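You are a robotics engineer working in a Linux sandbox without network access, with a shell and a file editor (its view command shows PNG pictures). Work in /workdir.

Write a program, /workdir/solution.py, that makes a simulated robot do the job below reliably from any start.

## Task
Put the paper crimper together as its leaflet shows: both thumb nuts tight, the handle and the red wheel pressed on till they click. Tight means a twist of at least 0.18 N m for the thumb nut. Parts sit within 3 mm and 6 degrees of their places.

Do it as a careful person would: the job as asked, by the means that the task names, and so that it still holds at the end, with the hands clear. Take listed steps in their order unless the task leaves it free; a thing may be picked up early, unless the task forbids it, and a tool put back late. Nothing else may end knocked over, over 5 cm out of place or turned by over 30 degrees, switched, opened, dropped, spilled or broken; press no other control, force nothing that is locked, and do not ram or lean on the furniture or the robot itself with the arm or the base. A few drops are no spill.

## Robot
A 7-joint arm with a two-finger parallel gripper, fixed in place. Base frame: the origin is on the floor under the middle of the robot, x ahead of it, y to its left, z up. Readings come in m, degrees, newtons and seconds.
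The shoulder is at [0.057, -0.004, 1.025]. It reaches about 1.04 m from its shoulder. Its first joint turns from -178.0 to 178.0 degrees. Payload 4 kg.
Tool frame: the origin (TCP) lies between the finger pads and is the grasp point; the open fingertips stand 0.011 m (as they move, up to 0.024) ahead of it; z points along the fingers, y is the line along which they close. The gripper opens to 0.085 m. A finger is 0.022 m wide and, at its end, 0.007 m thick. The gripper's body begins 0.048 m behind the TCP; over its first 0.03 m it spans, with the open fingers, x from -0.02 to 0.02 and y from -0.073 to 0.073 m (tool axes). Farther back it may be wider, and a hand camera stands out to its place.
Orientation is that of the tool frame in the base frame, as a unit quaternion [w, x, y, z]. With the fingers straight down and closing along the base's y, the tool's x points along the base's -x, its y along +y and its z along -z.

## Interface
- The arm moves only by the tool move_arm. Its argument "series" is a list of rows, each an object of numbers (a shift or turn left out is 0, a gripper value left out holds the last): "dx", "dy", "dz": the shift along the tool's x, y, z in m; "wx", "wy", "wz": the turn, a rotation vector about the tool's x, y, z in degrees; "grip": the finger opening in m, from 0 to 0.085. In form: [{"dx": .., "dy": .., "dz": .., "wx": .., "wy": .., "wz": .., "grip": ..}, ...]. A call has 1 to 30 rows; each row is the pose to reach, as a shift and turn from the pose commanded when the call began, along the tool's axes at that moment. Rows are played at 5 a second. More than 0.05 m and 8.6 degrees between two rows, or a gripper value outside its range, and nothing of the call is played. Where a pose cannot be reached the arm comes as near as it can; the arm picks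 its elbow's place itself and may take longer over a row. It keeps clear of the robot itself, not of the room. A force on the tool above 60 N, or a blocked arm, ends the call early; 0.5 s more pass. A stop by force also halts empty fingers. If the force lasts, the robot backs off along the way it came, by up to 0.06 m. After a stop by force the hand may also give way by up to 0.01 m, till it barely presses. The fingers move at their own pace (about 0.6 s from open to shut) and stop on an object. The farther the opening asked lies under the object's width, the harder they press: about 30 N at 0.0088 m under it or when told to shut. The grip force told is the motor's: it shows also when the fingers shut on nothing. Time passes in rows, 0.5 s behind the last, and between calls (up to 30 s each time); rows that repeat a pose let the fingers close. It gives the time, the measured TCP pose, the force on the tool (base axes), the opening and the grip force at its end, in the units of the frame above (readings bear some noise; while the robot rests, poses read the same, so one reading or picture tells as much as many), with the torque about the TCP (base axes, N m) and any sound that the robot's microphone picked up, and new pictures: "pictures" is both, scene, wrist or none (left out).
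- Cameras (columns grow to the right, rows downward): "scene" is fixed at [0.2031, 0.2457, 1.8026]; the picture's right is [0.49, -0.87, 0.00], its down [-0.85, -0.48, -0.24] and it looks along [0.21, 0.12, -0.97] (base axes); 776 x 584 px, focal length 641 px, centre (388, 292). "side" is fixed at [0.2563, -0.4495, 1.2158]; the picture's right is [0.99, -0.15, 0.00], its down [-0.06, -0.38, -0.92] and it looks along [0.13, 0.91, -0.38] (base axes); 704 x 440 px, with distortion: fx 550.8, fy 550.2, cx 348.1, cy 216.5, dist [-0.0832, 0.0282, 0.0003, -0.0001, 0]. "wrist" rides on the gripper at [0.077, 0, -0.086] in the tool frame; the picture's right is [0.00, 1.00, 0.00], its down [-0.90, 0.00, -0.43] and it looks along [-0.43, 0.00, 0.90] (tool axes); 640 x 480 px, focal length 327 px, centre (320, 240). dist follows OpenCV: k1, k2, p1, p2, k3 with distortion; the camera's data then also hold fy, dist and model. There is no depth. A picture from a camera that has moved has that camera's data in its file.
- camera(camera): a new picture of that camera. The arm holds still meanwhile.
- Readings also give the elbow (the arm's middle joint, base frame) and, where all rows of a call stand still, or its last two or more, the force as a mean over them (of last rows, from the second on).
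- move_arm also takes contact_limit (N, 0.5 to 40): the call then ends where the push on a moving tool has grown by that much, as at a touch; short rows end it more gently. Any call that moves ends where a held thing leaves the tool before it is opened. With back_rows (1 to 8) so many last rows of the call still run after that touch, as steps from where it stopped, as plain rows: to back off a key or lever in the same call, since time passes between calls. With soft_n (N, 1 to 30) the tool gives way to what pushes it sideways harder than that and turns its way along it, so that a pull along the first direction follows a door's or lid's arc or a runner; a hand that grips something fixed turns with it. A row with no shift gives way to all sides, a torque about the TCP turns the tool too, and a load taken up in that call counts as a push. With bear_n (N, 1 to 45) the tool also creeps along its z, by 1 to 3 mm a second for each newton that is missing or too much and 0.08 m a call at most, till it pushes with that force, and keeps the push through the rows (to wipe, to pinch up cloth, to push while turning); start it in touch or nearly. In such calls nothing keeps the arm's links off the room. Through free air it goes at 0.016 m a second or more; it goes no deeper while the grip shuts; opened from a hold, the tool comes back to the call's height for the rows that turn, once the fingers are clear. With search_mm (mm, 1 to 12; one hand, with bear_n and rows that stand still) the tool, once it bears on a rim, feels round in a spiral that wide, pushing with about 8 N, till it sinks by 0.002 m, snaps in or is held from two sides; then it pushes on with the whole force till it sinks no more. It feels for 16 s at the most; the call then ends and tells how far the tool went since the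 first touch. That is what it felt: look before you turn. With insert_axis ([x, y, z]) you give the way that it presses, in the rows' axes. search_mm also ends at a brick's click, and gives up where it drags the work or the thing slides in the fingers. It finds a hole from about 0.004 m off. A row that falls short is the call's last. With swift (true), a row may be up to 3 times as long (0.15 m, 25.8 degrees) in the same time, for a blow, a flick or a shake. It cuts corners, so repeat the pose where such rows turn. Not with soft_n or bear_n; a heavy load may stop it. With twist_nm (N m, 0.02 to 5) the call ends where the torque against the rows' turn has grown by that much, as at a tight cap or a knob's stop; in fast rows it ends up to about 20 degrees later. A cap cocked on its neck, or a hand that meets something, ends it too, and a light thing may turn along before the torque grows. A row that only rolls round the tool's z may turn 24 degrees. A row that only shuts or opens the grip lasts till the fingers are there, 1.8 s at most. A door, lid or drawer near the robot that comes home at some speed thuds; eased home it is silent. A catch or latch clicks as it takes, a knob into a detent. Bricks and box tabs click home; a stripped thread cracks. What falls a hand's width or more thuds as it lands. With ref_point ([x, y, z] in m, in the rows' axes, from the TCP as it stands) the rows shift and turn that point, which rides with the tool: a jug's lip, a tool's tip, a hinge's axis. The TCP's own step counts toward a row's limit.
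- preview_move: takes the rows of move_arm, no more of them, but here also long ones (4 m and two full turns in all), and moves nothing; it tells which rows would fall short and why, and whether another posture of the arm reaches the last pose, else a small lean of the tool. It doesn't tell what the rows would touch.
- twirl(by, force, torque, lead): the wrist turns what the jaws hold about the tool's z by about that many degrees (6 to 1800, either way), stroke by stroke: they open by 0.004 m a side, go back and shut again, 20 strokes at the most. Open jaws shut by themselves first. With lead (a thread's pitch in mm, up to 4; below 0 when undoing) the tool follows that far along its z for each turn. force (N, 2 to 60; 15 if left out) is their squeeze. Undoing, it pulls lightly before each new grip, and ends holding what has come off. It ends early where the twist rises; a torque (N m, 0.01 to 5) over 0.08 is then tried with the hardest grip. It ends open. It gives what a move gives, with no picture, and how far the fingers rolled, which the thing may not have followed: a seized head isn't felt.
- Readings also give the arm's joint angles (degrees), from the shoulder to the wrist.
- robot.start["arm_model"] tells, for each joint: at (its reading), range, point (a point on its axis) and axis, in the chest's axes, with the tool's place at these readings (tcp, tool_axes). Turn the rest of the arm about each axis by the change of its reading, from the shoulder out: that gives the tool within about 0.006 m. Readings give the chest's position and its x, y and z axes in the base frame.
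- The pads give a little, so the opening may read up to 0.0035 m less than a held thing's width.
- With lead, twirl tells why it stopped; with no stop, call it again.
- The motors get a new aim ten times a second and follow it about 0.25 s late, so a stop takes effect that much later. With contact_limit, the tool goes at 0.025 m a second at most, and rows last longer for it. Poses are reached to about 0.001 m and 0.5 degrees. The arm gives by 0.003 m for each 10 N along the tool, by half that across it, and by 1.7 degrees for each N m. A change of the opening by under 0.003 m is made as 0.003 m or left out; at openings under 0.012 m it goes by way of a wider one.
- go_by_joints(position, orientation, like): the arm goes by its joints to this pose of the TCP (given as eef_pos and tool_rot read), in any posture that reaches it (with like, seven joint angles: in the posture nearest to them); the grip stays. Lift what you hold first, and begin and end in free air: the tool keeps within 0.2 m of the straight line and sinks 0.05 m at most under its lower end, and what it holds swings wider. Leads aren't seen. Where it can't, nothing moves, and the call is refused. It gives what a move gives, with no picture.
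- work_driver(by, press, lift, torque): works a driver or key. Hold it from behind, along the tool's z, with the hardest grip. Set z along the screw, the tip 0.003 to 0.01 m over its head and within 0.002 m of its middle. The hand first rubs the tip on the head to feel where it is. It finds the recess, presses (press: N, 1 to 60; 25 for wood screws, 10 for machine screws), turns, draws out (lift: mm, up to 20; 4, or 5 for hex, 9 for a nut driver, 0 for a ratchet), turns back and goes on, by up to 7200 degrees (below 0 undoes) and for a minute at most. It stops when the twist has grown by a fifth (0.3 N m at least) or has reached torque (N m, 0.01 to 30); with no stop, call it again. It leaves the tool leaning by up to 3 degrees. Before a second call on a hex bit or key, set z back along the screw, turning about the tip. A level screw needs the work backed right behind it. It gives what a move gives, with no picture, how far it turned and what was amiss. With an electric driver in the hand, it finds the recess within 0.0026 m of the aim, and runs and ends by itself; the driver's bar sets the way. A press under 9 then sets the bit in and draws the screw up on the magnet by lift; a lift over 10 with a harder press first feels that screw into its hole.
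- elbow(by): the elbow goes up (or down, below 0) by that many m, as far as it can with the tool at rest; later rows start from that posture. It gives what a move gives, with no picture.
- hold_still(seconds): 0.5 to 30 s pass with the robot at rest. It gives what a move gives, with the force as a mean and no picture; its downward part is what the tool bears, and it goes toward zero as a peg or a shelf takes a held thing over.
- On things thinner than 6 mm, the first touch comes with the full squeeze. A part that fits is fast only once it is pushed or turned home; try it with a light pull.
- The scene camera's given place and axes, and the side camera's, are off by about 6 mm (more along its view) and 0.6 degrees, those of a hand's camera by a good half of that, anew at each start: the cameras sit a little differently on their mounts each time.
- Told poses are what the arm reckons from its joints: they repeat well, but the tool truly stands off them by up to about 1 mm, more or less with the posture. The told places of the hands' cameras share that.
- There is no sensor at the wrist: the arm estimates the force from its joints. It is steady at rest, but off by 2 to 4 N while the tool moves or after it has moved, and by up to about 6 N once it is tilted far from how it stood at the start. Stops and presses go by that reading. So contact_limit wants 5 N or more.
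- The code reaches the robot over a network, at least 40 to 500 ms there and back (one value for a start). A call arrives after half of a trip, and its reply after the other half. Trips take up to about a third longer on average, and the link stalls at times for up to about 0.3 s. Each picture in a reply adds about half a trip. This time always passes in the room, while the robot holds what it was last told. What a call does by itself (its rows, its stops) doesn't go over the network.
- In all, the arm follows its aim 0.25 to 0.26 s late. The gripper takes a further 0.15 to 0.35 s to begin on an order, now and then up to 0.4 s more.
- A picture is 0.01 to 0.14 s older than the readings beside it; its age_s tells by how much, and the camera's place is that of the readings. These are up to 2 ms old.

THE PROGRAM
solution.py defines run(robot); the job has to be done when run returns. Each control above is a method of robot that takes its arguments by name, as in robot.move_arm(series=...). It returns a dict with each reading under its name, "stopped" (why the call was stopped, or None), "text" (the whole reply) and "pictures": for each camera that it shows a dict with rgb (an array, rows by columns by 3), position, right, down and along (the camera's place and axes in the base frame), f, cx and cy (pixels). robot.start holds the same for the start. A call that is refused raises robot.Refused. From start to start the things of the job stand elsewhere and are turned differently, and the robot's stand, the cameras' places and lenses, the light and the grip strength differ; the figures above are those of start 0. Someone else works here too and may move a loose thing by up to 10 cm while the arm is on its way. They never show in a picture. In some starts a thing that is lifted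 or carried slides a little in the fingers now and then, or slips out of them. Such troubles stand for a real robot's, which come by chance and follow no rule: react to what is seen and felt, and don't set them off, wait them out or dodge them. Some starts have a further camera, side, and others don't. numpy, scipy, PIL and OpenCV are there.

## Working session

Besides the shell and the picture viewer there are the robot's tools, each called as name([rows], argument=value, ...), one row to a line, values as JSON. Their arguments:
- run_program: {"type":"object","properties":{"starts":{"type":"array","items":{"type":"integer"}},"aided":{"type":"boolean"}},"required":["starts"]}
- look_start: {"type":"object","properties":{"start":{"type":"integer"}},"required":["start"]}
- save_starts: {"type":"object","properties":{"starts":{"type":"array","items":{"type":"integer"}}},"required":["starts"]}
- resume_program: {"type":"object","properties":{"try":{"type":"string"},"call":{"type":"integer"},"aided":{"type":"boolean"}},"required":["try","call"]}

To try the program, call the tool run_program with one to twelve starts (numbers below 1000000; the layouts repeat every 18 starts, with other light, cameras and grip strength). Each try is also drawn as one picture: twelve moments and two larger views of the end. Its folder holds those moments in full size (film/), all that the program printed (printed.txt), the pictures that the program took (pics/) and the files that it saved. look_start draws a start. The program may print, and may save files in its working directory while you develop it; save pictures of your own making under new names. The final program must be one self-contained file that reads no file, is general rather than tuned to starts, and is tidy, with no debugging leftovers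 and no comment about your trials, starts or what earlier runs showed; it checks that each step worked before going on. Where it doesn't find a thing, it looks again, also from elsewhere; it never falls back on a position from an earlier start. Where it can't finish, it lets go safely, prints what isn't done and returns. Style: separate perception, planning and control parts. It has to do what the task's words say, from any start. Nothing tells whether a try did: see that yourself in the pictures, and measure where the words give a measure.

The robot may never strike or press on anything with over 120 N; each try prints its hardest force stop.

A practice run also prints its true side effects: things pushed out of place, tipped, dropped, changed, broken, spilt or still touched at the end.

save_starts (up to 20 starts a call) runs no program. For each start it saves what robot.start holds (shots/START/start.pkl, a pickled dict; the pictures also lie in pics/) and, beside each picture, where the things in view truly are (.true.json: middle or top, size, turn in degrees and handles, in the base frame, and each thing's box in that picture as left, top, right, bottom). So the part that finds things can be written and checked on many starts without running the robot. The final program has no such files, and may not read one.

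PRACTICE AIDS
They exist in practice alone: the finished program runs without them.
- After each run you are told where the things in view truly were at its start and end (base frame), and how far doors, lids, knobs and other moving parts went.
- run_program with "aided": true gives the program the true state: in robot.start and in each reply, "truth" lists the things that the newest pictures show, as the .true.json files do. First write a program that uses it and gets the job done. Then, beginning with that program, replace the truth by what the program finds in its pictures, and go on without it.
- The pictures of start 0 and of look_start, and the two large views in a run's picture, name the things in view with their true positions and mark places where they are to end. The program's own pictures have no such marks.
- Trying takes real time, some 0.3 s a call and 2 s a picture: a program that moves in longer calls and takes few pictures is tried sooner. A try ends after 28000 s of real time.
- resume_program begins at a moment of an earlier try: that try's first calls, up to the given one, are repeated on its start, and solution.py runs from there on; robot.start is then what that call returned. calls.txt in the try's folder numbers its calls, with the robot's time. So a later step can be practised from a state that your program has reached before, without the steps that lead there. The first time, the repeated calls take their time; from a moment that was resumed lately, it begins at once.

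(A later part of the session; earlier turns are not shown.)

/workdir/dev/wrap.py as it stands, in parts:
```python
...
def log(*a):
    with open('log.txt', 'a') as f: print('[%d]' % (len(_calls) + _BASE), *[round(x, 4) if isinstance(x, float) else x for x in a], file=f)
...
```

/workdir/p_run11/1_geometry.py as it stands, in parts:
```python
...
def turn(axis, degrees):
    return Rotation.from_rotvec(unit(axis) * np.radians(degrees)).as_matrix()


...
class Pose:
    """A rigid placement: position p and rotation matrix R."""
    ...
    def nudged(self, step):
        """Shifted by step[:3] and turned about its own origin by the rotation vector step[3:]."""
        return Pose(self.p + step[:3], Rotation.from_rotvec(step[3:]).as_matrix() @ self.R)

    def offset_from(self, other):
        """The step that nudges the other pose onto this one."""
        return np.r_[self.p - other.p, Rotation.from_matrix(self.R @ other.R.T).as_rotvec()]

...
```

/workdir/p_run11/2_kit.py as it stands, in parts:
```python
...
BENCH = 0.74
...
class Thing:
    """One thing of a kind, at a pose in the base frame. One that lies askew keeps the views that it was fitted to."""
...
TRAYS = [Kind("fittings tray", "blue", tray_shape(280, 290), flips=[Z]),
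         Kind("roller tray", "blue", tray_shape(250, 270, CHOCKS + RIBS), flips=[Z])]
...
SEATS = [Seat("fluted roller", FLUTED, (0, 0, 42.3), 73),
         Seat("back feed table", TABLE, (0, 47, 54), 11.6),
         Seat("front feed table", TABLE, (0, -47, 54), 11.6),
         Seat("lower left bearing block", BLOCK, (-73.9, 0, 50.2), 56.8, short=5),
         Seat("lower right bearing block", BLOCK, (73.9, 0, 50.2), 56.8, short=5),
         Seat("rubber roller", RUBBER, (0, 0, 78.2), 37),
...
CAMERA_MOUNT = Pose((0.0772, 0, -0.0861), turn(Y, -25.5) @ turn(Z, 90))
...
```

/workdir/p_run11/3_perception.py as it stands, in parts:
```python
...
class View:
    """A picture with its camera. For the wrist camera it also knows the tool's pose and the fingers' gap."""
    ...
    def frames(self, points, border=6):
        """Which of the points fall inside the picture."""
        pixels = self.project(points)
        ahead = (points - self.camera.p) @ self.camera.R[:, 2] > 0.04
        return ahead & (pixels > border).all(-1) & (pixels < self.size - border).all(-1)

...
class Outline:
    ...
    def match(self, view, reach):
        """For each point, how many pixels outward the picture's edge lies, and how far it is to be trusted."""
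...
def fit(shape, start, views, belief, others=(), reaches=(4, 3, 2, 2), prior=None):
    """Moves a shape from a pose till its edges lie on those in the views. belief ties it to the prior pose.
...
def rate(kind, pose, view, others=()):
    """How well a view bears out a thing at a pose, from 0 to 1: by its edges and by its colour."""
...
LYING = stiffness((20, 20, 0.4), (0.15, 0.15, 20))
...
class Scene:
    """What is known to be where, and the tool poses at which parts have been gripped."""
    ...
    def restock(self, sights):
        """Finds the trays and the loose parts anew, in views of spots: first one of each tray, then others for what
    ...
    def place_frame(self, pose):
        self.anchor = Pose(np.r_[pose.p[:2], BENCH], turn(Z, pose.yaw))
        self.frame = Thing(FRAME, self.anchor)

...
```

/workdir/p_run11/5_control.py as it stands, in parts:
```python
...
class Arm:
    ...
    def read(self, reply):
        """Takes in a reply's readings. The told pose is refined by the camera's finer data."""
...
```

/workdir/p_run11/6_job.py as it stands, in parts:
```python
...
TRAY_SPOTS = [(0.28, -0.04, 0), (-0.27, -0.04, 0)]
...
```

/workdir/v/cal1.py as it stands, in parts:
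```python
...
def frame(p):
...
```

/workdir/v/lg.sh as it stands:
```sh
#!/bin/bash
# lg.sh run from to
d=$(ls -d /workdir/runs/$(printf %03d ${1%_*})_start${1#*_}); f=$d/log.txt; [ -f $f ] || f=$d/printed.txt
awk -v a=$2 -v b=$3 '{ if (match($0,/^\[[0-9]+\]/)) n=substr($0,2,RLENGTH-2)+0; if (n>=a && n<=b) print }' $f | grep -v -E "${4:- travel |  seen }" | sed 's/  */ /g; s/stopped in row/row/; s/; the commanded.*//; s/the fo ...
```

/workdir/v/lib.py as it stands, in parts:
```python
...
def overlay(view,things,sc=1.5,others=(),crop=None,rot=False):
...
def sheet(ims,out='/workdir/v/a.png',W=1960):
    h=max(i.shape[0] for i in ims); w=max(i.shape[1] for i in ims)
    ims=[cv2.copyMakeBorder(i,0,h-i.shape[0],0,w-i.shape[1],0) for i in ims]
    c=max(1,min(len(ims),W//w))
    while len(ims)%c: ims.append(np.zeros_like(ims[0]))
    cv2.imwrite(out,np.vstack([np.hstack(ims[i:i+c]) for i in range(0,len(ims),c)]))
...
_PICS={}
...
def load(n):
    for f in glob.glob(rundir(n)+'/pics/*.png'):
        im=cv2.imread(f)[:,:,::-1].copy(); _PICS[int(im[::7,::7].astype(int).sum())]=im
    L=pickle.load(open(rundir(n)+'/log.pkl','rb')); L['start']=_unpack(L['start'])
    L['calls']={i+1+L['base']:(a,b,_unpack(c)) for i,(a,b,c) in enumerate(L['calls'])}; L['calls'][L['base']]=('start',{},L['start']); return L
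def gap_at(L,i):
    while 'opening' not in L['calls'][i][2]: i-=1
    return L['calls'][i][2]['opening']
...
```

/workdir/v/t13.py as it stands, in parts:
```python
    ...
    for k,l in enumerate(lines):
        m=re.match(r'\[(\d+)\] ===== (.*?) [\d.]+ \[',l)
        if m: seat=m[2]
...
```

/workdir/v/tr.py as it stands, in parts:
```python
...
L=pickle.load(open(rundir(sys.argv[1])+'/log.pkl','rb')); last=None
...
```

```bash
cd /workdir; v/lg.sh 11_210 105 175 ' seen | load ' | cut -c1-150; cat v/tr.py; python3 v/tr.py 11_210 "fittings tray" 0 210 | tail -20;  python3 v/tr.py 11_210 "crimper frame" 0 210 | tail
```

```text
[106] twirl [451.08 500.25 882.92] 0.0387 600.0 [-1.3 1.6 0.2]
[108] twirl [451.38 500.25 881.72] 0.04 600.0 [-1.2 1.4 -0.6]
[110] STOP twirl the twist at the wrist rose to the torque asked for
[110] twirl [451.08 500.75 884.42] 0.039 379.0 [-0.7 2.1 -0.5]
[111] tight 0.0284 0.7721
[112] seated 0.7984 True [-0.01 -0.27 -0.12]
[112] ===== right thumb nut 547.4 [46.7, 53.4, -15.4, 46.1, 12.6, 83.3, 23.0]
[112] grasp 0.0639 True False lean 0.0089 0.0797 0.0263
[113] travel [ 3.7 61.8 -7.6 42. 6.9 76.5 34.2] [ 6.15 61.52 0. 42.11 -0. 76.36 37.13] [0.85 0.07]
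[113] hover thumb nut [732.3 72.58 751.97] 0.8131 0.0008 0.0185 0
[115] down [-0.06 0.8 0.12] [-0.03 -0.2 -0.01] 0.7797
[115] both [ 0.13 -0. 0.24]
[116] closed 0.0288 32.7 [-0.6 2.4 1.2]
[117] ===== right thumb nut held 565.8 [3.6, 63.5, -7.6, 44.0, 7.1, 72.8, 34.7]
[118] STOP move_arm row 10: the arm was blocked (hand on something outside)
[118] SETBACK the arm stopped short (row 10: the arm was blocked (hand on something outside)
[118] ===== right thumb nut setback 568.5 [19.1, 54.0, -6.0, 51.5, 15.7, 73.1, 17.7]
[120] travel [ 2.8 64.1 -10.3 44.8 10. 71.4 32.7] [ 6.14 63.8 0. 44.55 -0.03 71.59 37.14] [0.57 0.46]
[123] travel [ 48. 51.8 8.5 37.1 -6.7 91.3 -87.4] [ 45.53 52.51 0. 35.43 -0. 92.05 -90.21] [1.6 0.24]
[124] travel [43.2 52.2 -6.8 36.5 5.3 91.5 -2. ] [45.32 51.96 0. 36.58 0. 91.46 0. ] [1.07 0.08]
[125] travel [ 39.4 53.8 -21.1 35.1 17.2 92.9 83.7] [45.1 52.51 0. 35.43 0. 92.05 90.21] [0.39 0.23]
[126] travel [ 49.6 50.6 -27.7 41.9 7.1 85.4 67.9] [ 58.54 48.14 0. 42.7 -14.62 85.71 77.12] [1.26 0.36]
[127] travel [ 4. 44.1 -15.7 52.3 -2.2 77.2 60.7] [ 10.59 43.18 0. 52.51 -13.8 78.06 66.54] [1.22 0.04]
[127] frame [517.4 460.3 739.99] -44.1879 mount [-0.57 1.67 1.09 1.45 -3.22 0.16] 0.1115
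[129] travel [ 49.7 56.2 12.8 27.8 -10.7 96.5 -87.2] [ 46.8 56.6 0. 26.87 -0. 96.53 -90.21] [1.81 0.13]
[130] travel [42.9 34.6 -6.4 73.6 4.7 57.2 -2.9] [46.59 34.21 0. 73.93 0. 56.87 -0. ] [0.97 0.23]
[131] travel [ 41.6 57.7 -22.5 27. 19.1 96.9 84.8] [46.38 56.6 0. 26.87 0. 96.53 90.21] [0.69 0.12]
[132] travel [ 51. 47.8 -26.4 47.2 7.4 78.7 51.2] [ 60.66 45.66 0. 47.65 -13.1 79.19 60.96] [1.21 0.23]
[133] travel [ 8.3 40.4 -13.1 58.8 -1.8 70.3 42.9] [ 14.49 39.7 0. 59.05 -11.26 70.96 48.24] [0.8 0.16]
[133] frame [520.48 482.26 740.38] -46.0862 mount [-0.58 1.67 1.06 1.43 -3.23 0.2 ] 0.1814
[133] SETBACK the frame's pose stays unsure [ 661.5 214.37 1002.71]
[133] ===== right thumb nut setback 624.0 [8.3, 40.4, -13.1, 58.8, -1.8, 70.3, 42.9]
[135] travel [ 49.2 56. 10.9 28.2 -9. 96. -87.6] [ 46.8 56.6 0. 26.87 -0. 96.53 -90.21] [1.92 0.11]
[136] travel [41.7 34.7 -8.4 73.4 6. 57.6 -4. ] [46.59 34.21 0. 73.93 0. 56.87 -0. ] [0.99 0.24]
[137] travel [ 41.4 57.8 -24. 27. 20.5 97. 84.3] [46.38 56.6 0. 26.87 0. 96.53 90.21] [0.54 0.24]
[138] travel [ 50.8 48.1 -27.8 47.1 9.1 78.8 50.7] [ 60.66 45.66 0. 47.65 -13.1 79.19 60.96] [0.81 0.38]
[139] travel [ 7.6 40.8 -14.6 58.7 -0.6 70.7 42.2] [ 14.49 39.7 0. 59.05 -11.26 70.96 48.24] [2.41 0.45]
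[139] frame [519.35 481.19 740.32] -45.1955 mount [-0.58 1.67 1.06 1.43 -3.24 0.21] 0.1759
[141] travel [ 49.3 56.1 11. 27.9 -9. 96.2 -87.7] [ 46.79 56.6 0. 26.87 -0. 96.53 -90.21] [0.81 0.31]
[142] travel [41.6 34.6 -8.5 73.8 6. 57. -3.9] [46.59 34.21 0. 73.93 0. 56.87 -0. ] [0.55 0.18]
[143] travel [ 41.3 58.2 -24.2 26. 20.3 97.7 84.7] [46.38 56.6 0. 26.87 0. 96.53 90.21] [0.78 0.38]
[144] travel [ 50.9 48.3 -27.7 47. 9.2 78.8 50.6] [ 60.66 45.65 0. 47.67 -13.1 79.18 60.96] [1.46 0.4 ]
[145] travel [ 7.3 40.5 -14.7 59.3 -0.9 70.2 42.5] [ 14.49 39.71 0. 59.04 -11.26 70.97 48.23] [3.08 0.38]
[145] frame [519.05 482.43 739.85] -46.5096 mount [-0.57 1.67 1.05 1.43 -3.22 0.21] 0.1703
[145] SETBACK the frame's pose stays unsure [ 659.52 212.09 1000.79]
[145] ===== right thumb nut setback 676.7 [7.3, 40.5, -14.7, 59.3, -0.9, 70.2, 42.5]
[147] travel [ 48.9 56.6 9.8 27. -7.9 96.7 -87.9] [ 46.79 56.6 0. 26.87 -0. 96.53 -90.21] [1.97 0.33]
[148] travel [41.2 34.6 -9.4 73.8 7.1 57. -4.9] [46.59 34.21 0. 73.93 0. 56.87 -0. ] [0.71 0.2 ]
[149] travel [ 41.3 58.3 -25.1 26.1 21.2 97.8 84.3] [46.38 56.6 0. 26.87 0. 96.53 90.21] [0.69 0.32]
[150] travel [ 50.1 48. -28.9 47.6 9.7 78.4 50.5] [ 60.66 45.65 0. 47.67 -13.1 79.18 60.96] [1.34 0.34]
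[151] travel [ 7.3 40.5 -15.5 59. 0.2 70.4 41.8] [ 14.49 39.71 0. 59.04 -11.26 70.97 48.23] [1.59 0.16]
[151] frame [521.16 482.93 740.34] -45.2373 mount [-0.58 1.68 1.07 1.43 -3.22 0.21] 0.185
[153] travel [ 49. 56.3 10.2 27.4 -8.3 96.4 -87.7] [ 46.79 56.6 0. 26.87 -0. 96.53 -90.21] [1.5 0.27]
[154] travel [41.3 34.6 -9. 73.6 6.5 57.4 -4.6] [46.59 34.21 0. 73.93 -0. 56.87 0. ] [0.99 0.33]
[155] travel [ 41.1 57.7 -24.8 27.5 20.9 96.6 84.4] [46.38 56.6 0. 26.87 0. 96.53 90.21] [1.25 0.34]
[156] travel [ 50.7 48.4 -28.4 46.7 9.4 79.2 50.4] [ 60.66 45.66 0. 47.66 -13.1 79.18 60.96] [0.69 0.15]
[157] travel [ 7.5 40.5 -15.1 58.9 0. 70.3 42. ] [ 14.49 39.7 0. 59.04 -11.26 70.96 48.23] [1.18 0.18]
[157] frame [519.11 481.18 740.27] -45.4686 mount [-0.58 1.67 1.06 1.43 -3.25 0.22] 0.1742
[157] SETBACK the frame's pose stays unsure [ 660.87 213.3 1002.37]
[157] ===== right thumb nut setback 729.5 [7.5, 40.5, -15.1, 58.9, 0.0, 70.3, 42.0]
[159] travel [ 48.6 56.5 9.1 26.9 -7.9 96.9 -88.3] [ 46.79 56.6 0. 26.87 -0. 96.53 -90.21] [1.51 0.44]
[160] travel [ 40.6 34.6 -10.2 73.8 7.2 57.1 -4.5] [46.59 34.21 0. 73.93 -0. 56.87 0. ] [0.97 0.3 ]
[161] travel [ 41.2 58. -25.3 26.9 21.8 97.2 84. ] [46.38 56.6 0. 26.87 0. 96.53 90.21] [0.83 0.31]
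[162] travel [ 50.3 48.5 -29.3 46.6 9.9 79.3 50.4] [ 60.66 45.66 0. 47.66 -13.1 79.18 60.96] [0.87 0.33]
[163] travel [ 6.8 40.6 -16.1 59.1 0.3 70.2 41.9] [ 14.49 39.7 0. 59.04 -11.26 70.96 48.23] [2.01 0.27]
[163] frame [520.97 482.93 739.96] -45.0923 mount [-0.57 1.68 1.06 1.43 -3.23 0.21] 0.1873
[165] travel [ 49. 56.5 9.9 27.2 -8. 96.5 -88. ] [ 46.79 56.6 0. 26.87 -0. 96.53 -90.21] [1.82 0.32]
[166] travel [41.3 34.8 -9.3 73.5 7. 57.4 -4.8] [46.59 34.21 0. 73.93 -0. 56.87 0. ] [0.44 0.23]
[167] travel [ 41. 57.8 -25.1 27.3 21.1 96.8 84.2] [46.38 56.6 0. 26.87 0. 96.53 90.21] [0.47 0.27]
[168] travel [ 50.4 48.2 -28.7 47.2 9.6 78.6 50.3] [ 60.66 45.66 0. 47.66 -13.1 79.19 60.96] [0.33 0.18]
[169] travel [ 7.2 40.7 -15.4 58.7 0. 70.6 41.9] [ 14.49 39.7 0. 59.04 -11.26 70.96 48.24] [1.39 0.24]
[169] frame [519.96 482.8 739.59] -46.059 mount [-0.57 1.67 1.06 1.43 -3.22 0.2 ] 0.1831
[169] SETBACK the frame's pose stays unsure [ 660.15 213.43 1001.9 ]
[169] ===== right thumb nut setback 783.3 [7.2, 40.7, -15.4, 58.7, 0.0, 70.6, 41.9]
[171] travel [ 48.7 56.7 9. 26.7 -7.3 97. -87.9] [ 46.79 56.6 0. 26.87 -0. 96.53 -90.21] [0.67 0.26]
[172] travel [ 40.7 34.6 -10.2 73.8 7.4 57. -5.2] [46.59 34.21 0. 73.93 -0. 56.87 0. ] [0.31 0.29]
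[173] travel [ 41.3 58.4 -25.5 26. 21.8 97.9 84.4] [46.38 56.6 0. 26.87 0. 96.53 90.21] [0.47 0.23]
[174] travel [ 50.2 48.5 -29.3 46.8 10.1 78.8 50. ] [ 60.66 45.66 0. 47.66 -13.1 79.19 60.96] [1.07 0.14]
[175] travel [ 6.9 40.7 -16.2 58.8 0.5 70.3 41.8] [ 14.49 39.7 0. 59.04 -11.26 70.96 48.24] [1.2 0.22]
[175] frame [520.84 482.72 740.33] -45.496 mount [-0.58 1.67 1.07 1.43 -3.23 0.2 ] 0.1848
"tr.py run name from to: truth of a kind over calls"
exec(open('/workdir/v/lib.py').read())
L=pickle.load(open(rundir(sys.argv[1])+'/log.pkl','rb')); last=None
for i,(nm,kw,r) in enumerate(L['calls'],1+L['base']):
    if int(sys.argv[3])<=i<=int(sys.argv[4]) and not isinstance(r,str):
        s=' | '.join('%s y%d t%d z%s'%((np.array(t['centre'])*1e3).round().astype(int),t['yaw'],t['tilt'],(np.array(t['foot_top_z'])*1e3).round().astype(int)) for t in r.get('truth',[]) if sys.argv[2] in t['name']) if r.get('pictures') else None
        if s and s!=last: print(i,s); last=s
1 [704 220 746] y-44 t0 z[740 752]
116 [709 224 746] y-46 t0 z[740 752]
118 [689 317 759] y-46 t5 z[740 778]
123 [690 316 746] y-46 t0 z[740 752]
3 [516 460 804] y-45 t0 z[740 868]
118 [506 476 804] y-45 t0 z[740 868]
```

View /workdir/runs/011_start210/film.png

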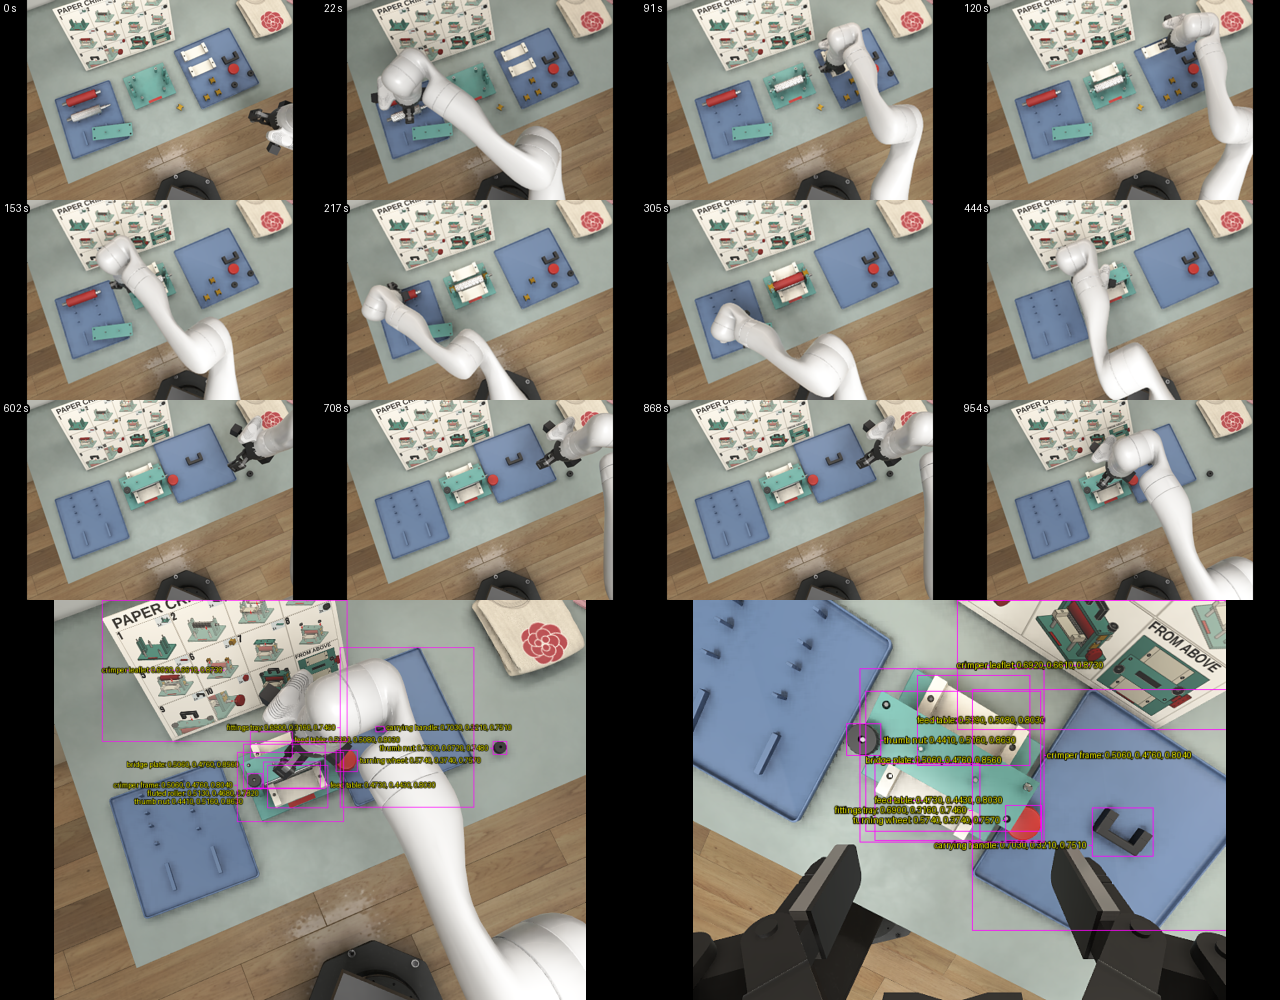

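```bash
cd /workdir && grep "seen.*tray" runs/011_start210/log.txt | head -2; python3 - <<'E'
import re,glob,collections,numpy as np
D=collections.defaultdict(list)
for f in glob.glob('/workdir/runs/01[01]_start*/log.txt'):
    for l in open(f):
        if ' grasp ' in l: w=float(l.split()[-1])
        if ' hover ' in l: k=' '.join(l.split()[2:4])
        if ' closed ' in l: D[k,w].append(round((float(l.split()[2])-w)*1e3,1))
for k,v in sorted(D.items()): v=sorted(v); print(k,len(v),v[:3],np.median(v),v[-4:])
E
echo; v/lg.sh 11_201 165 207 ' seen | travel ' | cut -c1-140
```

```text
[7]   seen fittings tray [272.44 644.64 745.98] 42 [-0.  0.  1.] 0.39
[7]   seen roller tray [690.79 210.93 751.51] -134 [-0. -0.  1.] 0.67
('bearing block', 0.0196) 96 [0.2, 0.2, 0.2] 0.7 [0.9, 0.9, 0.9, 0.9]
('bearing block', 0.0258) 8 [0.0, 0.1, 0.2] 0.2 [0.2, 0.2, 0.2, 0.2]
('bridge plate', 0.054) 25 [-0.1, -0.1, -0.1] 0.0 [0.1, 0.1, 0.1, 0.1]
('carrying handle', 0.07) 42 [-0.2, -0.2, -0.2] 0.0 [0.1, 0.1, 0.1, 0.1]
('feed table', 0.014) 51 [-0.1, -0.1, -0.1] 0.0 [0.1, 0.1, 0.1, 0.1]
('fluted roller', 0.035) 24 [0.1, 0.1, 0.1] 0.2 [0.3, 0.3, 0.3, 0.4]
('rubber roller', 0.035) 27 [0.1, 0.1, 0.2] 0.5 [0.9, 0.9, 1.0, 1.0]
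('thumb nut', 0.0263) 51 [-0.5, -0.4, -0.4] 0.5 [0.8, 1.0, 1.0, 2.5]
('turning wheel', 0.047) 24 [-0.7, -0.6, -0.6] 0.5 [1.0, 1.1, 1.1, 1.1]

[165] down [-0.31 -0.14 -0.27] [ 0.02 0.42 -0.03] 0.935
[165] both [-0.04 0.11 0.58]
[166] closed 0.0475 41.5 [-2.7 -1.5 1.7]
[167] ===== red wheel held 870.7 [-77.1, 78.8, -37.6, 51.1, -16.5, 82.8, 119.5]
[168] load turning wheel [ 0.61 -0.06 0.18] slide [ 0.04 0.08 -0.27] [-0.01 -0.57 -0.03] q [0.84 0.72 0.73]
[168] align [489.72 7.42 740.02] -90.2491 0.8113 [-0.48 14.04 0.08] 0.3014 [ 0.2 -0.4 1.8]
[169] load turning wheel [ 0.61 -0.06 0.18] SLID [-0.76 -0.06 0.04] [-0.02 20.11 -0.02] q [0.84 0.71 0.87]
[169] align [489.86 7.25 739.9 ] -90.3464 0.7338 [-0.52 -3.77 -4.56] 20.2541 [ 0.4 -2.1 -0.4]
[170] load turning wheel [-0.57 -0.12 0.02] slide [-0.13 0.02 -0.04] [-0.02 -1.27 -0.02] q [0.84 0.85 0.84]
[170] align [489.59 8.3 739.41] -90.1242 0.7309 [0.17 0.09 0.52] 0.3512 [-1.9 0.5 2.1]
[171] STOP move_arm row 8: touch
[171] enter 17.4903 [-1.4 -1.6 1.6]
[172] STOP move_arm row 3: it sank and bears again, or is held from two sides
[172] grope [-0.001, 0.0082, -0.0037] [2.1 0. 1.7]
[172] entered 10.7252 [-1.02 -9.49 -3.63]
[174] load turning wheel [-0.57 -0.12 0.02] slide [-0.02 -0.01 0.23] [-0.03 0.88 -0.02] q [0.84 0.79 0.79]
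[174] align [489.39 7.99 739.59] -90.1561 0.6825 [1.36 6.63 3.56] 1.0608 [0.3 1.3 1.6]
[175] load turning wheel [-0.57 -0.12 0.02] slide [ 0.12 0.01 -0.08] [0. 0.57 0. ] q [0.84 0.83 0.83]
[175] align [489.33 7.94 739.37] -90.0816 0.7301 [-0.13 0.1 -0.41] 0.4739 [ 0.3 -0.6 1.4]
[176] STOP move_arm row 9: touch
[176] enter 16.4977 [-0.9 -0.5 1.1]
[177] STOP move_arm row 3: it sank and bears again, or is held from two sides
[177] grope [-0.0004, 0.0073, -0.0028] [-1.4 0.2 2.2]
[177] entered 10.3224 [-0.61 -9.2 -3.22]
[179] load turning wheel [-0.57 -0.12 0.02] slide [-0.05 -0. 0.22] [-0.03 0.37 -0.02] q [0.84 0.8 0.82]
[179] align [489.82 7.89 739.08] -90.3637 0.6758 [0.12 6.75 3.51] 0.8264 [-0.2 1.6 -0.4]
[180] load turning wheel [-0.57 -0.12 0.02] slide [0.07 0.03 0.15] [-0.01 1.56 -0. ] q [0.84 0.82 0.82]
[180] align [489.57 7.73 739.68] -90.122 0.7056 [-0.09 0.43 -0.39] 0.2161 [-0.9 -0.3 1.7]
[181] STOP move_arm row 8: touch
[181] enter 16.2306 [-0.4 -1.6 2.6]
[182] STOP move_arm row 3: it sank and bears again, or is held from two sides
[182] grope [-0.0004, 0.0072, -0.0025] [-0.6 -1.8 2.5]
[182] entered 10.3673 [-0.96 -9.03 -3.14]
[183] SETBACK it doesn't go in [ 488.55 -137.03 786.51]
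[183] ===== red wheel setback 918.8 [-40.2, 60.2, 1.7, 80.7, -37.2, 79.0, -27.8]
[192] frame [491.28 8.13 740.5 ] -89.9828 mount [ 0.69 -2.64 1.49 -4.02 0.68 -1.88] 0.7389
[192] inspect [ 510.48 -367.36 756.93] -1.3746
[194] flat [ 510.37 -366.6 755.89] 2.8788 [0. 0. 1.] 0.8752
[194] ===== red wheel 969.8 [-39.4, 45.5, 4.2, 76.5, -3.4, 58.1, 65.3]
[194] grasp 5.2843 True False lean 30.0349 61.1209 0.047
[195] hover turning wheel [ 510.07 -366.85 756.78] 0.8571 0.001 0.042 0
[197] down [-0.45 -0.2 -0.27] [ 0.16 1.23 -0.4 ] 0.7853
[197] both [-0.04 -0.08 0.06]
[198] closed 0.0469 41.8 [ 0.6 -0.8 3.3]
[199] ===== red wheel held 986.3 [-44.4, 65.3, 20.4, 49.0, -38.8, 91.6, -37.7]
[200] load turning wheel [-0.9 -0.07 0.51] slide [-0.5 0.13 0.63] [-0.04 -0.57 0.03] q [0.66 0.66 0.61]
[200] align [489.95 8.3 740.15] -90.2195 0.7723 [-0.28 15.36 -0.72] 0.4919 [ 1.8 -1.1 0.4]
[201] load turning wheel [-0.9 -0.07 0.51] slide [ 0.17 0.41 -0.14] [ 0.3 0.09 -0.18] q [0.66 0.66 0.64]
[201] align [489.66 8.47 739.96] -90.3511 0.7418 [-0.6 0.19 -0.29] 0.1865 [-0.6 -0.1 3.4]
[202] enter -1.0094 [0.3 0.3 1.6]
[202] entered 0.5044 [-0.44 0. -0.11]
[203] ! heard: snap
[203] press 0.003 [ 0.2 1.6 -0.1] [-0.6 -2.1 -0.7] 0.0464
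[205] seated 0.7157 True [ 0.3 -0.07 -0.23]
[207] end; cpu 90.0857
```

```bash
cd /workdir && n=$(grep -m1 SETBACK runs/011_start211/log.txt | sed 's/^\[\([0-9]*\)\].*/\1/'); v/lg.sh 11_211 $((n-6)) $((n+45)) ' travel | seen [^b]| seen bear' | cut -c1-140; python3 v/tr.py 11_211 "bridge" 0 150; python3 v/tr.py 11_211 "roller tray" 0 150
```

```text
[83] seated 0.7843 True [-0.24 0.24 -1.27]
[83] ===== bridge plate 270.7 [64.4, 40.9, 30.1, 77.2, -20.5, 67.3, 12.4]
[83] grasp 0.1405 True False lean 0.03 0.1187 0.054
[84] hover bridge plate [104.61 581.84 759.86] 0.9343 0.0009 0.2798 0
[86] down [-0.28 -0.68 -0.61] [ 0.06 -0.44 -0.7 ] 0.9299
[86] both [ 0.13 -0.4 -1.04]
[87] closed 0.0539 29.3 [-0.7 -1.3 1.5]
[88] ===== bridge plate held 282.7 [89.2, 50.0, 6.9, 74.6, -6.1, 55.6, 51.2]
[89] STOP move_arm row 6: the held thing left the tool
[89] SETBACK the bridge plate left the fingers [187.85 544.64 881.43]
[89] ===== bridge plate setback 284.3 [80.6, 41.8, 7.5, 76.4, -6.0, 62.2, 61.4]
[95] frame [375.23 460.45 739.18] -44.9943 mount [-0.01 0.11 7.09 3.6 -7.07 0.47] 0.7805
[95] seen bridge plate [154.8 562.98 760.07] 136 [ 0. -0. 1.] 0.89
[95] inspect [154.8 562.98 760.07] 135.5822
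[97] flat [154.52 563.29 759.92] 135.5902 [-0. -0. 1.] 0.8346
[97] ===== bridge plate 324.5 [82.1, 41.0, 5.4, 72.8, -3.8, 66.2, 63.6]
[97] SETBACK it can't be gripped [164.69 556. 905.86]
[97] ===== bridge plate setback 324.5 [82.1, 41.0, 5.4, 72.8, -3.8, 66.2, 63.6]
[103] frame [375.26 460.24 739.34] -45.0451 mount [-0.02 0.1 7.12 3.58 -7.06 0.46] 0.7717
[103] seen bridge plate [155.16 562.82 760.18] 136 [ 0. -0. 1.] 0.86
[103] inspect [155.16 562.82 760.18] 135.5558
[105] flat [154.49 563.48 759.92] 135.5587 [-0. -0. 1.] 0.8191
[105] ===== bridge plate 367.0 [80.8, 40.9, 3.1, 72.9, -2.2, 66.1, 62.5]
[105] SETBACK it can't be gripped [165.39 555.52 906.15]
[105] ===== bridge plate setback 367.0 [80.8, 40.9, 3.1, 72.9, -2.2, 66.1, 62.5]
[111] frame [375.35 460.53 739.34] -44.8651 mount [-0.02 0.09 7.14 3.56 -7.08 0.45] 0.7606
[111] seen bridge plate [155.06 563.08 760.09] 136 [ 0. -0. 1.] 0.86
[111] inspect [155.06 563.08 760.09] 135.5642
[113] flat [154.48 563.23 759.64] 135.6031 [-0. -0. 1.] 0.8568
[113] ===== bridge plate 409.0 [80.0, 41.0, 1.7, 72.6, -1.6, 66.3, 62.2]
[113] grasp 0.1497 True False lean 0.1131 0.0 0.054
[114] hover bridge plate [154.2 563.39 759.68] 0.8558 0.0003 0.0932 0
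[116] down [-0.44 0.05 -0.12] [ 0.06 0.4 -0.79] 0.9203
[116] both [ 0.03 0.28 -0.89]
[117] closed 0.0539 30.2 [-3. -0.1 5.1]
[118] ===== bridge plate held 419.7 [81.4, 48.6, 2.2, 77.3, -2.4, 54.1, 56.9]
[119] load bridge plate [0.01 0.02 5. ] slide [-0.05 -0. -0.22] [ 0.08 0.06 -0.07] q [0.9 0.93 0.91]
[119] align [376.21 460.62 739.26] -44.6883 0.0 [ 0.5 0.41 -15.83] 0.1983 [-1.3 -0.7 -0.5]
[120] load bridge plate [0.01 0.02 5. ] slide [-0.07 -0.02 -0.23] [ 0.07 0.08 -0.06] q [0.9 0.91 0.9 ]
[120] align [375.78 460.13 739.13] -45.126 0.0 [-0.3 -0.58 0.21] 0.347 [-0.3 -0.7 -1.2]
[121] enter -0.5472 [-1.3 -0.7 -0.4]
[121] load bridge plate [0.01 0.02 5. ] slide [-0.01 -0.01 -0.04] [ 0.12 -0.04 -0.01] q [0.9 0.88 0.88]
[121] entered 0.9887 [ 0.27 0.38 -0.55]
[122] seated 0.9246 True [-0.24 0.39 -0.6 ]
[122] ===== left thumb nut 430.3 [56.5, 39.7, 2.8, 74.0, -2.9, 66.3, 81.5]
[122] grasp 1.7395 True False lean 0.0104 0.042 0.0263
[123] hover thumb nut [533.77 89.32 751.93] 0.8802 0.0011 0.007 0
[125] down [-0.23 -0.46 -0.02] [ 0.4 -0.03 -0.35] 0.829
[125] both [-0.74 -0.22 -1.9 ]
[127] closed 0.0267 29.9 [-1.7 -0.9 1.2]
[128] ===== left thumb nut held 444.7 [31.7, 41.9, 33.6, 98.4, -29.4, 48.7, 25.6]
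[129] load thumb nut [-0.14 -0.03 0.01] slide [-0.25 -0.02 0.26] [ 0.21 -0.5 -0.01] q [0.8 0.9 0.89]
[129] align [376.03 460.38 739.87] -44.6906 0.4499 [ -0.58 0.17 -14.73] 0.2783 [-1.1 -1.9 1.5]
[130] load thumb nut [-0.14 -0.03 0.01] slide [-0.31 -0.01 0.37] [ 0.18 -0.46 -0.01] q [0.8 0.9 0.89]
[130] align [375.18 460.67 739.77] -44.9612 0.6232 [-0.38 0.33 -0.24] 0.3915 [-2.2 -0.4 2.2]
[131] enter -1.165 [ 0.1 -2. 0.5]
[131] entered 0.5365 [-0.19 0.29 0. ]
[132] twirl [309.78 500.19 892.11] 0.0409 600.0 [-2. 0.5 0.4]
[134] twirl [310.18 500.29 883.11] 0.04 600.0 [-0.1 -0.8 -0.5]
1 [105 580 760] y-48 t0 z[752 769]
87 [104 580 761] y-48 t0 z[752 769]
89 [154 562 760] y-44 t0 z[752 769]
116 [154 563 760] y-44 t0 z[752 769]
117 [154 564 760] y-44 t0 z[751 769]
119 [375 459 899] y-45 t0 z[890 908]
120 [376 460 883] y-45 t0 z[874 892]
121 [376 460 856] y-45 t0 z[847 864]
139 [375 460 856] y-45 t0 z[847 864]
1 [156 628 751] y-48 t0 z[740 763]
116 [157 628 751] y-48 t0 z[740 763]
117 [164 637 751] y-48 t0 z[740 763]
```

```bash
cd /workdir && python3 v/tr.py 11_201 "wheel" 160 183; cat > v/mk3.py <<'E'
"collects every survey's five pictures with the truth"
exec(open('/workdir/v/lib.py').read())
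import re
out=[]
for d in sorted(glob.glob('/workdir/runs/01[01]_start*')):
    n='%d_%s'%(int(d.split('/')[-1][:3]),d.split('start')[1]); L=load(n); seated=0
    for l in open(d+'/log.txt'):
        m=re.match(r'\[(\d+)\] ===== (.*?) [\d.]+ \[',l)
        if m and m[2] in [s.name for s in SEATS]: seated=[s.name for s in SEATS].index(m[2])
        m=re.match(r'\[(\d+)\] frame \[(.*?)\] (\S+) mount \[(.*?)\] (\S+)',l)
        if m:
            i=int(m[1]); idx=[j for j in range(max(1,i-12),i+1) if 'wrist' in (L['calls'][j][2].get('pictures') or {})][-5:]; T={}
            for j in range(0,i+1):
                for t in L['calls'][j][2].get('truth',[]):
                    if 'tray' in t['name'] or 'frame' in t['name']: T[t['name']]=t
            sc=[j for j in range(0,i+1) if 'scene' in (L['calls'][j][2].get('pictures') or {})][-1]
            out.append(dict(n=n,i=i,seated=seated,frame=(np.array(m[2].split(),float)*1e-3,float(m[3])),mount=np.array(m[4].split(),float)*1e-3,q=float(m[5]),T=T,
              pics=[(L['calls'][j][2]['pictures']['wrist'],gap_at(L,j)) for j in idx],scene=L['calls'][sc][2]['pictures']['scene'] if i-sc<9 else None))
    _PICS.clear()
out=[o for o in out if not (o['n']=='11_210' and o['i']>140)]
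pickle.dump(out,open('/workdir/v/surveys.pkl','wb')); print(len(out))
E
OMP_NUM_THREADS=1 python3 v/mk3.py; cat > v/t19.py <<'E'
"tray fits in all surveys"
exec(open('/workdir/v/lib.py').read())
if len(sys.argv)>1: exec(open(sys.argv[1]).read())
from multiprocessing import Pool
S=[o for o in pickle.load(open('/workdir/v/surveys.pkl','rb')) if o['q']>.6]
def one(k):
    o=S[k]; t0=time.process_time(); mount=CAMERA_MOUNT.nudged(o['mount']); V=[View(p,mount,g) for p,g in o['pics']]; sc=Scene(); sc.place_frame(Pose(o['frame'][0],turn(Z,o['frame'][1]))); sc.seated=SEATS[:o['seated']]
    spots=[min(sc.frame.pose@TRAY_SPOTS,key=lambda s:np.linalg.norm(s-(v.camera.p+v.camera.R[:,2]*(BENCH-v.camera.p[2])/v.camera.R[2,2]))) for v in V[3:]]
    sc.to_mount=lambda kind:0; sc.restock([*zip(V[3:],spots),*((v,sc.frame.pose.p) for v in V[:3])]); r=[]
    for kind in TRAYS:
        t=[t for t in sc.trays if t.kind is kind]; u=o['T'].get(kind.name)
        if not u: continue
        r.append((o['n'],o['i'],kind.name[:4],*((np.linalg.norm((t[0].centre-u['centre'])[:2])*1e3,(t[0].pose.yaw-u['yaw']+180)%360-180,t[0].quality) if t else (99,99,0)),time.process_time()-t0))
    return r
R=sum(Pool(2).map(one,range(len(S))),[]); a=np.array([r[3:] for r in R])
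print(len(R),'err pct',np.percentile(a[:,0],[50,75,90]),'q',np.percentile(a[:,2],[5,25,50]),'t',a[:,3].mean())
for r in R:
    if r[3]>2.5 or abs(r[4])>1.2: print(r[:3],np.array(r[3:6]))
E
OMP_NUM_THREADS=1 python3 v/t19.py
```

```text
162 [ 510 -365  757] y-90 t0 z[744 770]
168 [ 490 -128  782] y-179 t90 z[748 815]
169 [ 490 -114  783] y-179 t90 z[749 816]
170 [ 490 -114  782] y-154 t111 z[747 818]
174 [ 489 -121  779] y-162 t104 z[743 815]
175 [ 490 -115  783] y-162 t104 z[747 819]
179 [ 490 -122  779] y-162 t104 z[743 814]
180 [ 490 -115  783] y-161 t105 z[747 819]
60
114 err pct [1.57 2.44 2.88] q [0.47 0.54 0.6 ] t 2.6163307318421047
('10_1', 82, 'roll') [3.76 0.31 0.64]
('10_1', 112, 'roll') [3.97 0.34 0.66]
('10_1', 140, 'roll') [3.3  0.19 0.62]
('10_1', 148, 'roll') [3.5  0.17 0.63]
('10_12', 7, 'roll') [ 2.85 -0.34  0.85]
('10_12', 13, 'roll') [ 2.79 -0.35  0.82]
('10_13', 6, 'roll') [2.89 0.42 0.62]
('10_15', 7, 'roll') [ 2.76 -0.2   0.82]
('10_15', 13, 'roll') [ 2.56 -0.2   0.81]
('10_15', 75, 'roll') [ 2.53 -0.22  0.72]
('10_17', 7, 'roll') [ 3.52 -0.24  0.66]
('10_7', 6, 'fitt') [2.8  0.26 0.57]
('10_8', 6, 'fitt') [ 2.89 -0.2   0.56]
('11_199', 6, 'fitt') [ 2.61 -0.15  0.63]
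('11_200', 44, 'roll') [ 2.58 -0.02  0.59]
('11_201', 7, 'fitt') [3.25 0.08 0.56]
('11_201', 53, 'fitt') [4.39 0.09 0.6 ]
('11_201', 192, 'fitt') [4.31 0.07 0.64]
('11_202', 6, 'fitt') [2.62 0.28 0.65]
('11_207', 7, 'fitt') [2.74 0.03 0.63]
('11_209', 7, 'fitt') [2.52 0.46 0.65]
('11_210', 7, 'fitt') [605.58  85.7    0.38]
('11_210', 7, 'roll') [578.46 -86.61   0.67]
('11_214', 6, 'fitt') [ 2.78 -0.32  0.65]
('11_214', 6, 'roll') [2.69 0.47 0.64]
```

```bash
cd /workdir && cat > v/t20.py <<'E'
exec(open('/workdir/v/lib.py').read())
S=pickle.load(open('/workdir/v/surveys.pkl','rb')); ims=[]
for n,i,kind in (('11_210',7,TRAYS[0]),('11_201',53,TRAYS[0]),('10_1',112,TRAYS[1]),('10_17',7,TRAYS[1])):
    o=[o for o in S if o['n']==n and o['i']==i][0]; mount=CAMERA_MOUNT.nudged(o['mount']); V=[View(p,mount,g) for p,g in o['pics']]; u=o['T'][kind.name]; print(u)
    t=Thing(kind,Pose(u['centre'][:2]+[BENCH],turn(Z,u['yaw']))); v=max(V[3:],key=lambda v:v.frames(t.pose@kind.shape.corners).mean()); t.quality=rate(kind,t.pose,v)
    p=fit(kind.shape,t.pose,[v],LYING,(),(3,2,2)); print(t.quality,p.offset_from(t.pose)*1e3,rate(kind,p,v))
    ims.append(overlay(v,[t],sc=1.5))
sheet(ims)
print({(k,tuple(o['T'][k]['size'])) for o in S for k in o['T']})
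E
OMP_NUM_THREADS=1 python3 v/t20.py
```

```text
{'name': 'fittings tray', 'centre': [0.704, 0.22, 0.746], 'size': [0.28, 0.29, 0.012], 'yaw': -44.0, 'tilt': 0, 'foot_top_z': [0.74, 0.752]}
0.37830270420320944 [-0.04 -0.44 -1.18 -0.74  0.63  6.64] 0.600585021002182
{'name': 'fittings tray', 'centre': [0.45, -0.29, 0.746], 'size': [0.28, 0.29, 0.012], 'yaw': -90.0, 'tilt': 0, 'foot_top_z': [0.74, 0.752]}
0.5741980139919627 [ 0.98 -1.35  0.15 -1.77  1.31  1.18] 0.7525275931412614
{'name': 'roller tray', 'centre': [0.147, 0.637, 0.751], 'size': [0.25, 0.27, 0.023], 'yaw': -36.0, 'tilt': 0, 'foot_top_z': [0.74, 0.763]}
0.44567825033234454 [ 0.73  0.39 -0.17 -0.14  0.09  6.04] 0.6040813506264883
{'name': 'roller tray', 'centre': [0.169, 0.518, 0.751], 'size': [0.25, 0.27, 0.023], 'yaw': -38.0, 'tilt': 0, 'foot_top_z': [0.74, 0.763]}
0.6226507843225353 [-1.32  1.3  -0.64  0.75  0.04 -4.12] 0.6277404463219558
{('roller tray', (0.25, 0.27, 0.023)), ('crimper frame', (0.19, 0.15, 0.128)), ('fittings tray', (0.28, 0.29, 0.012))}
```

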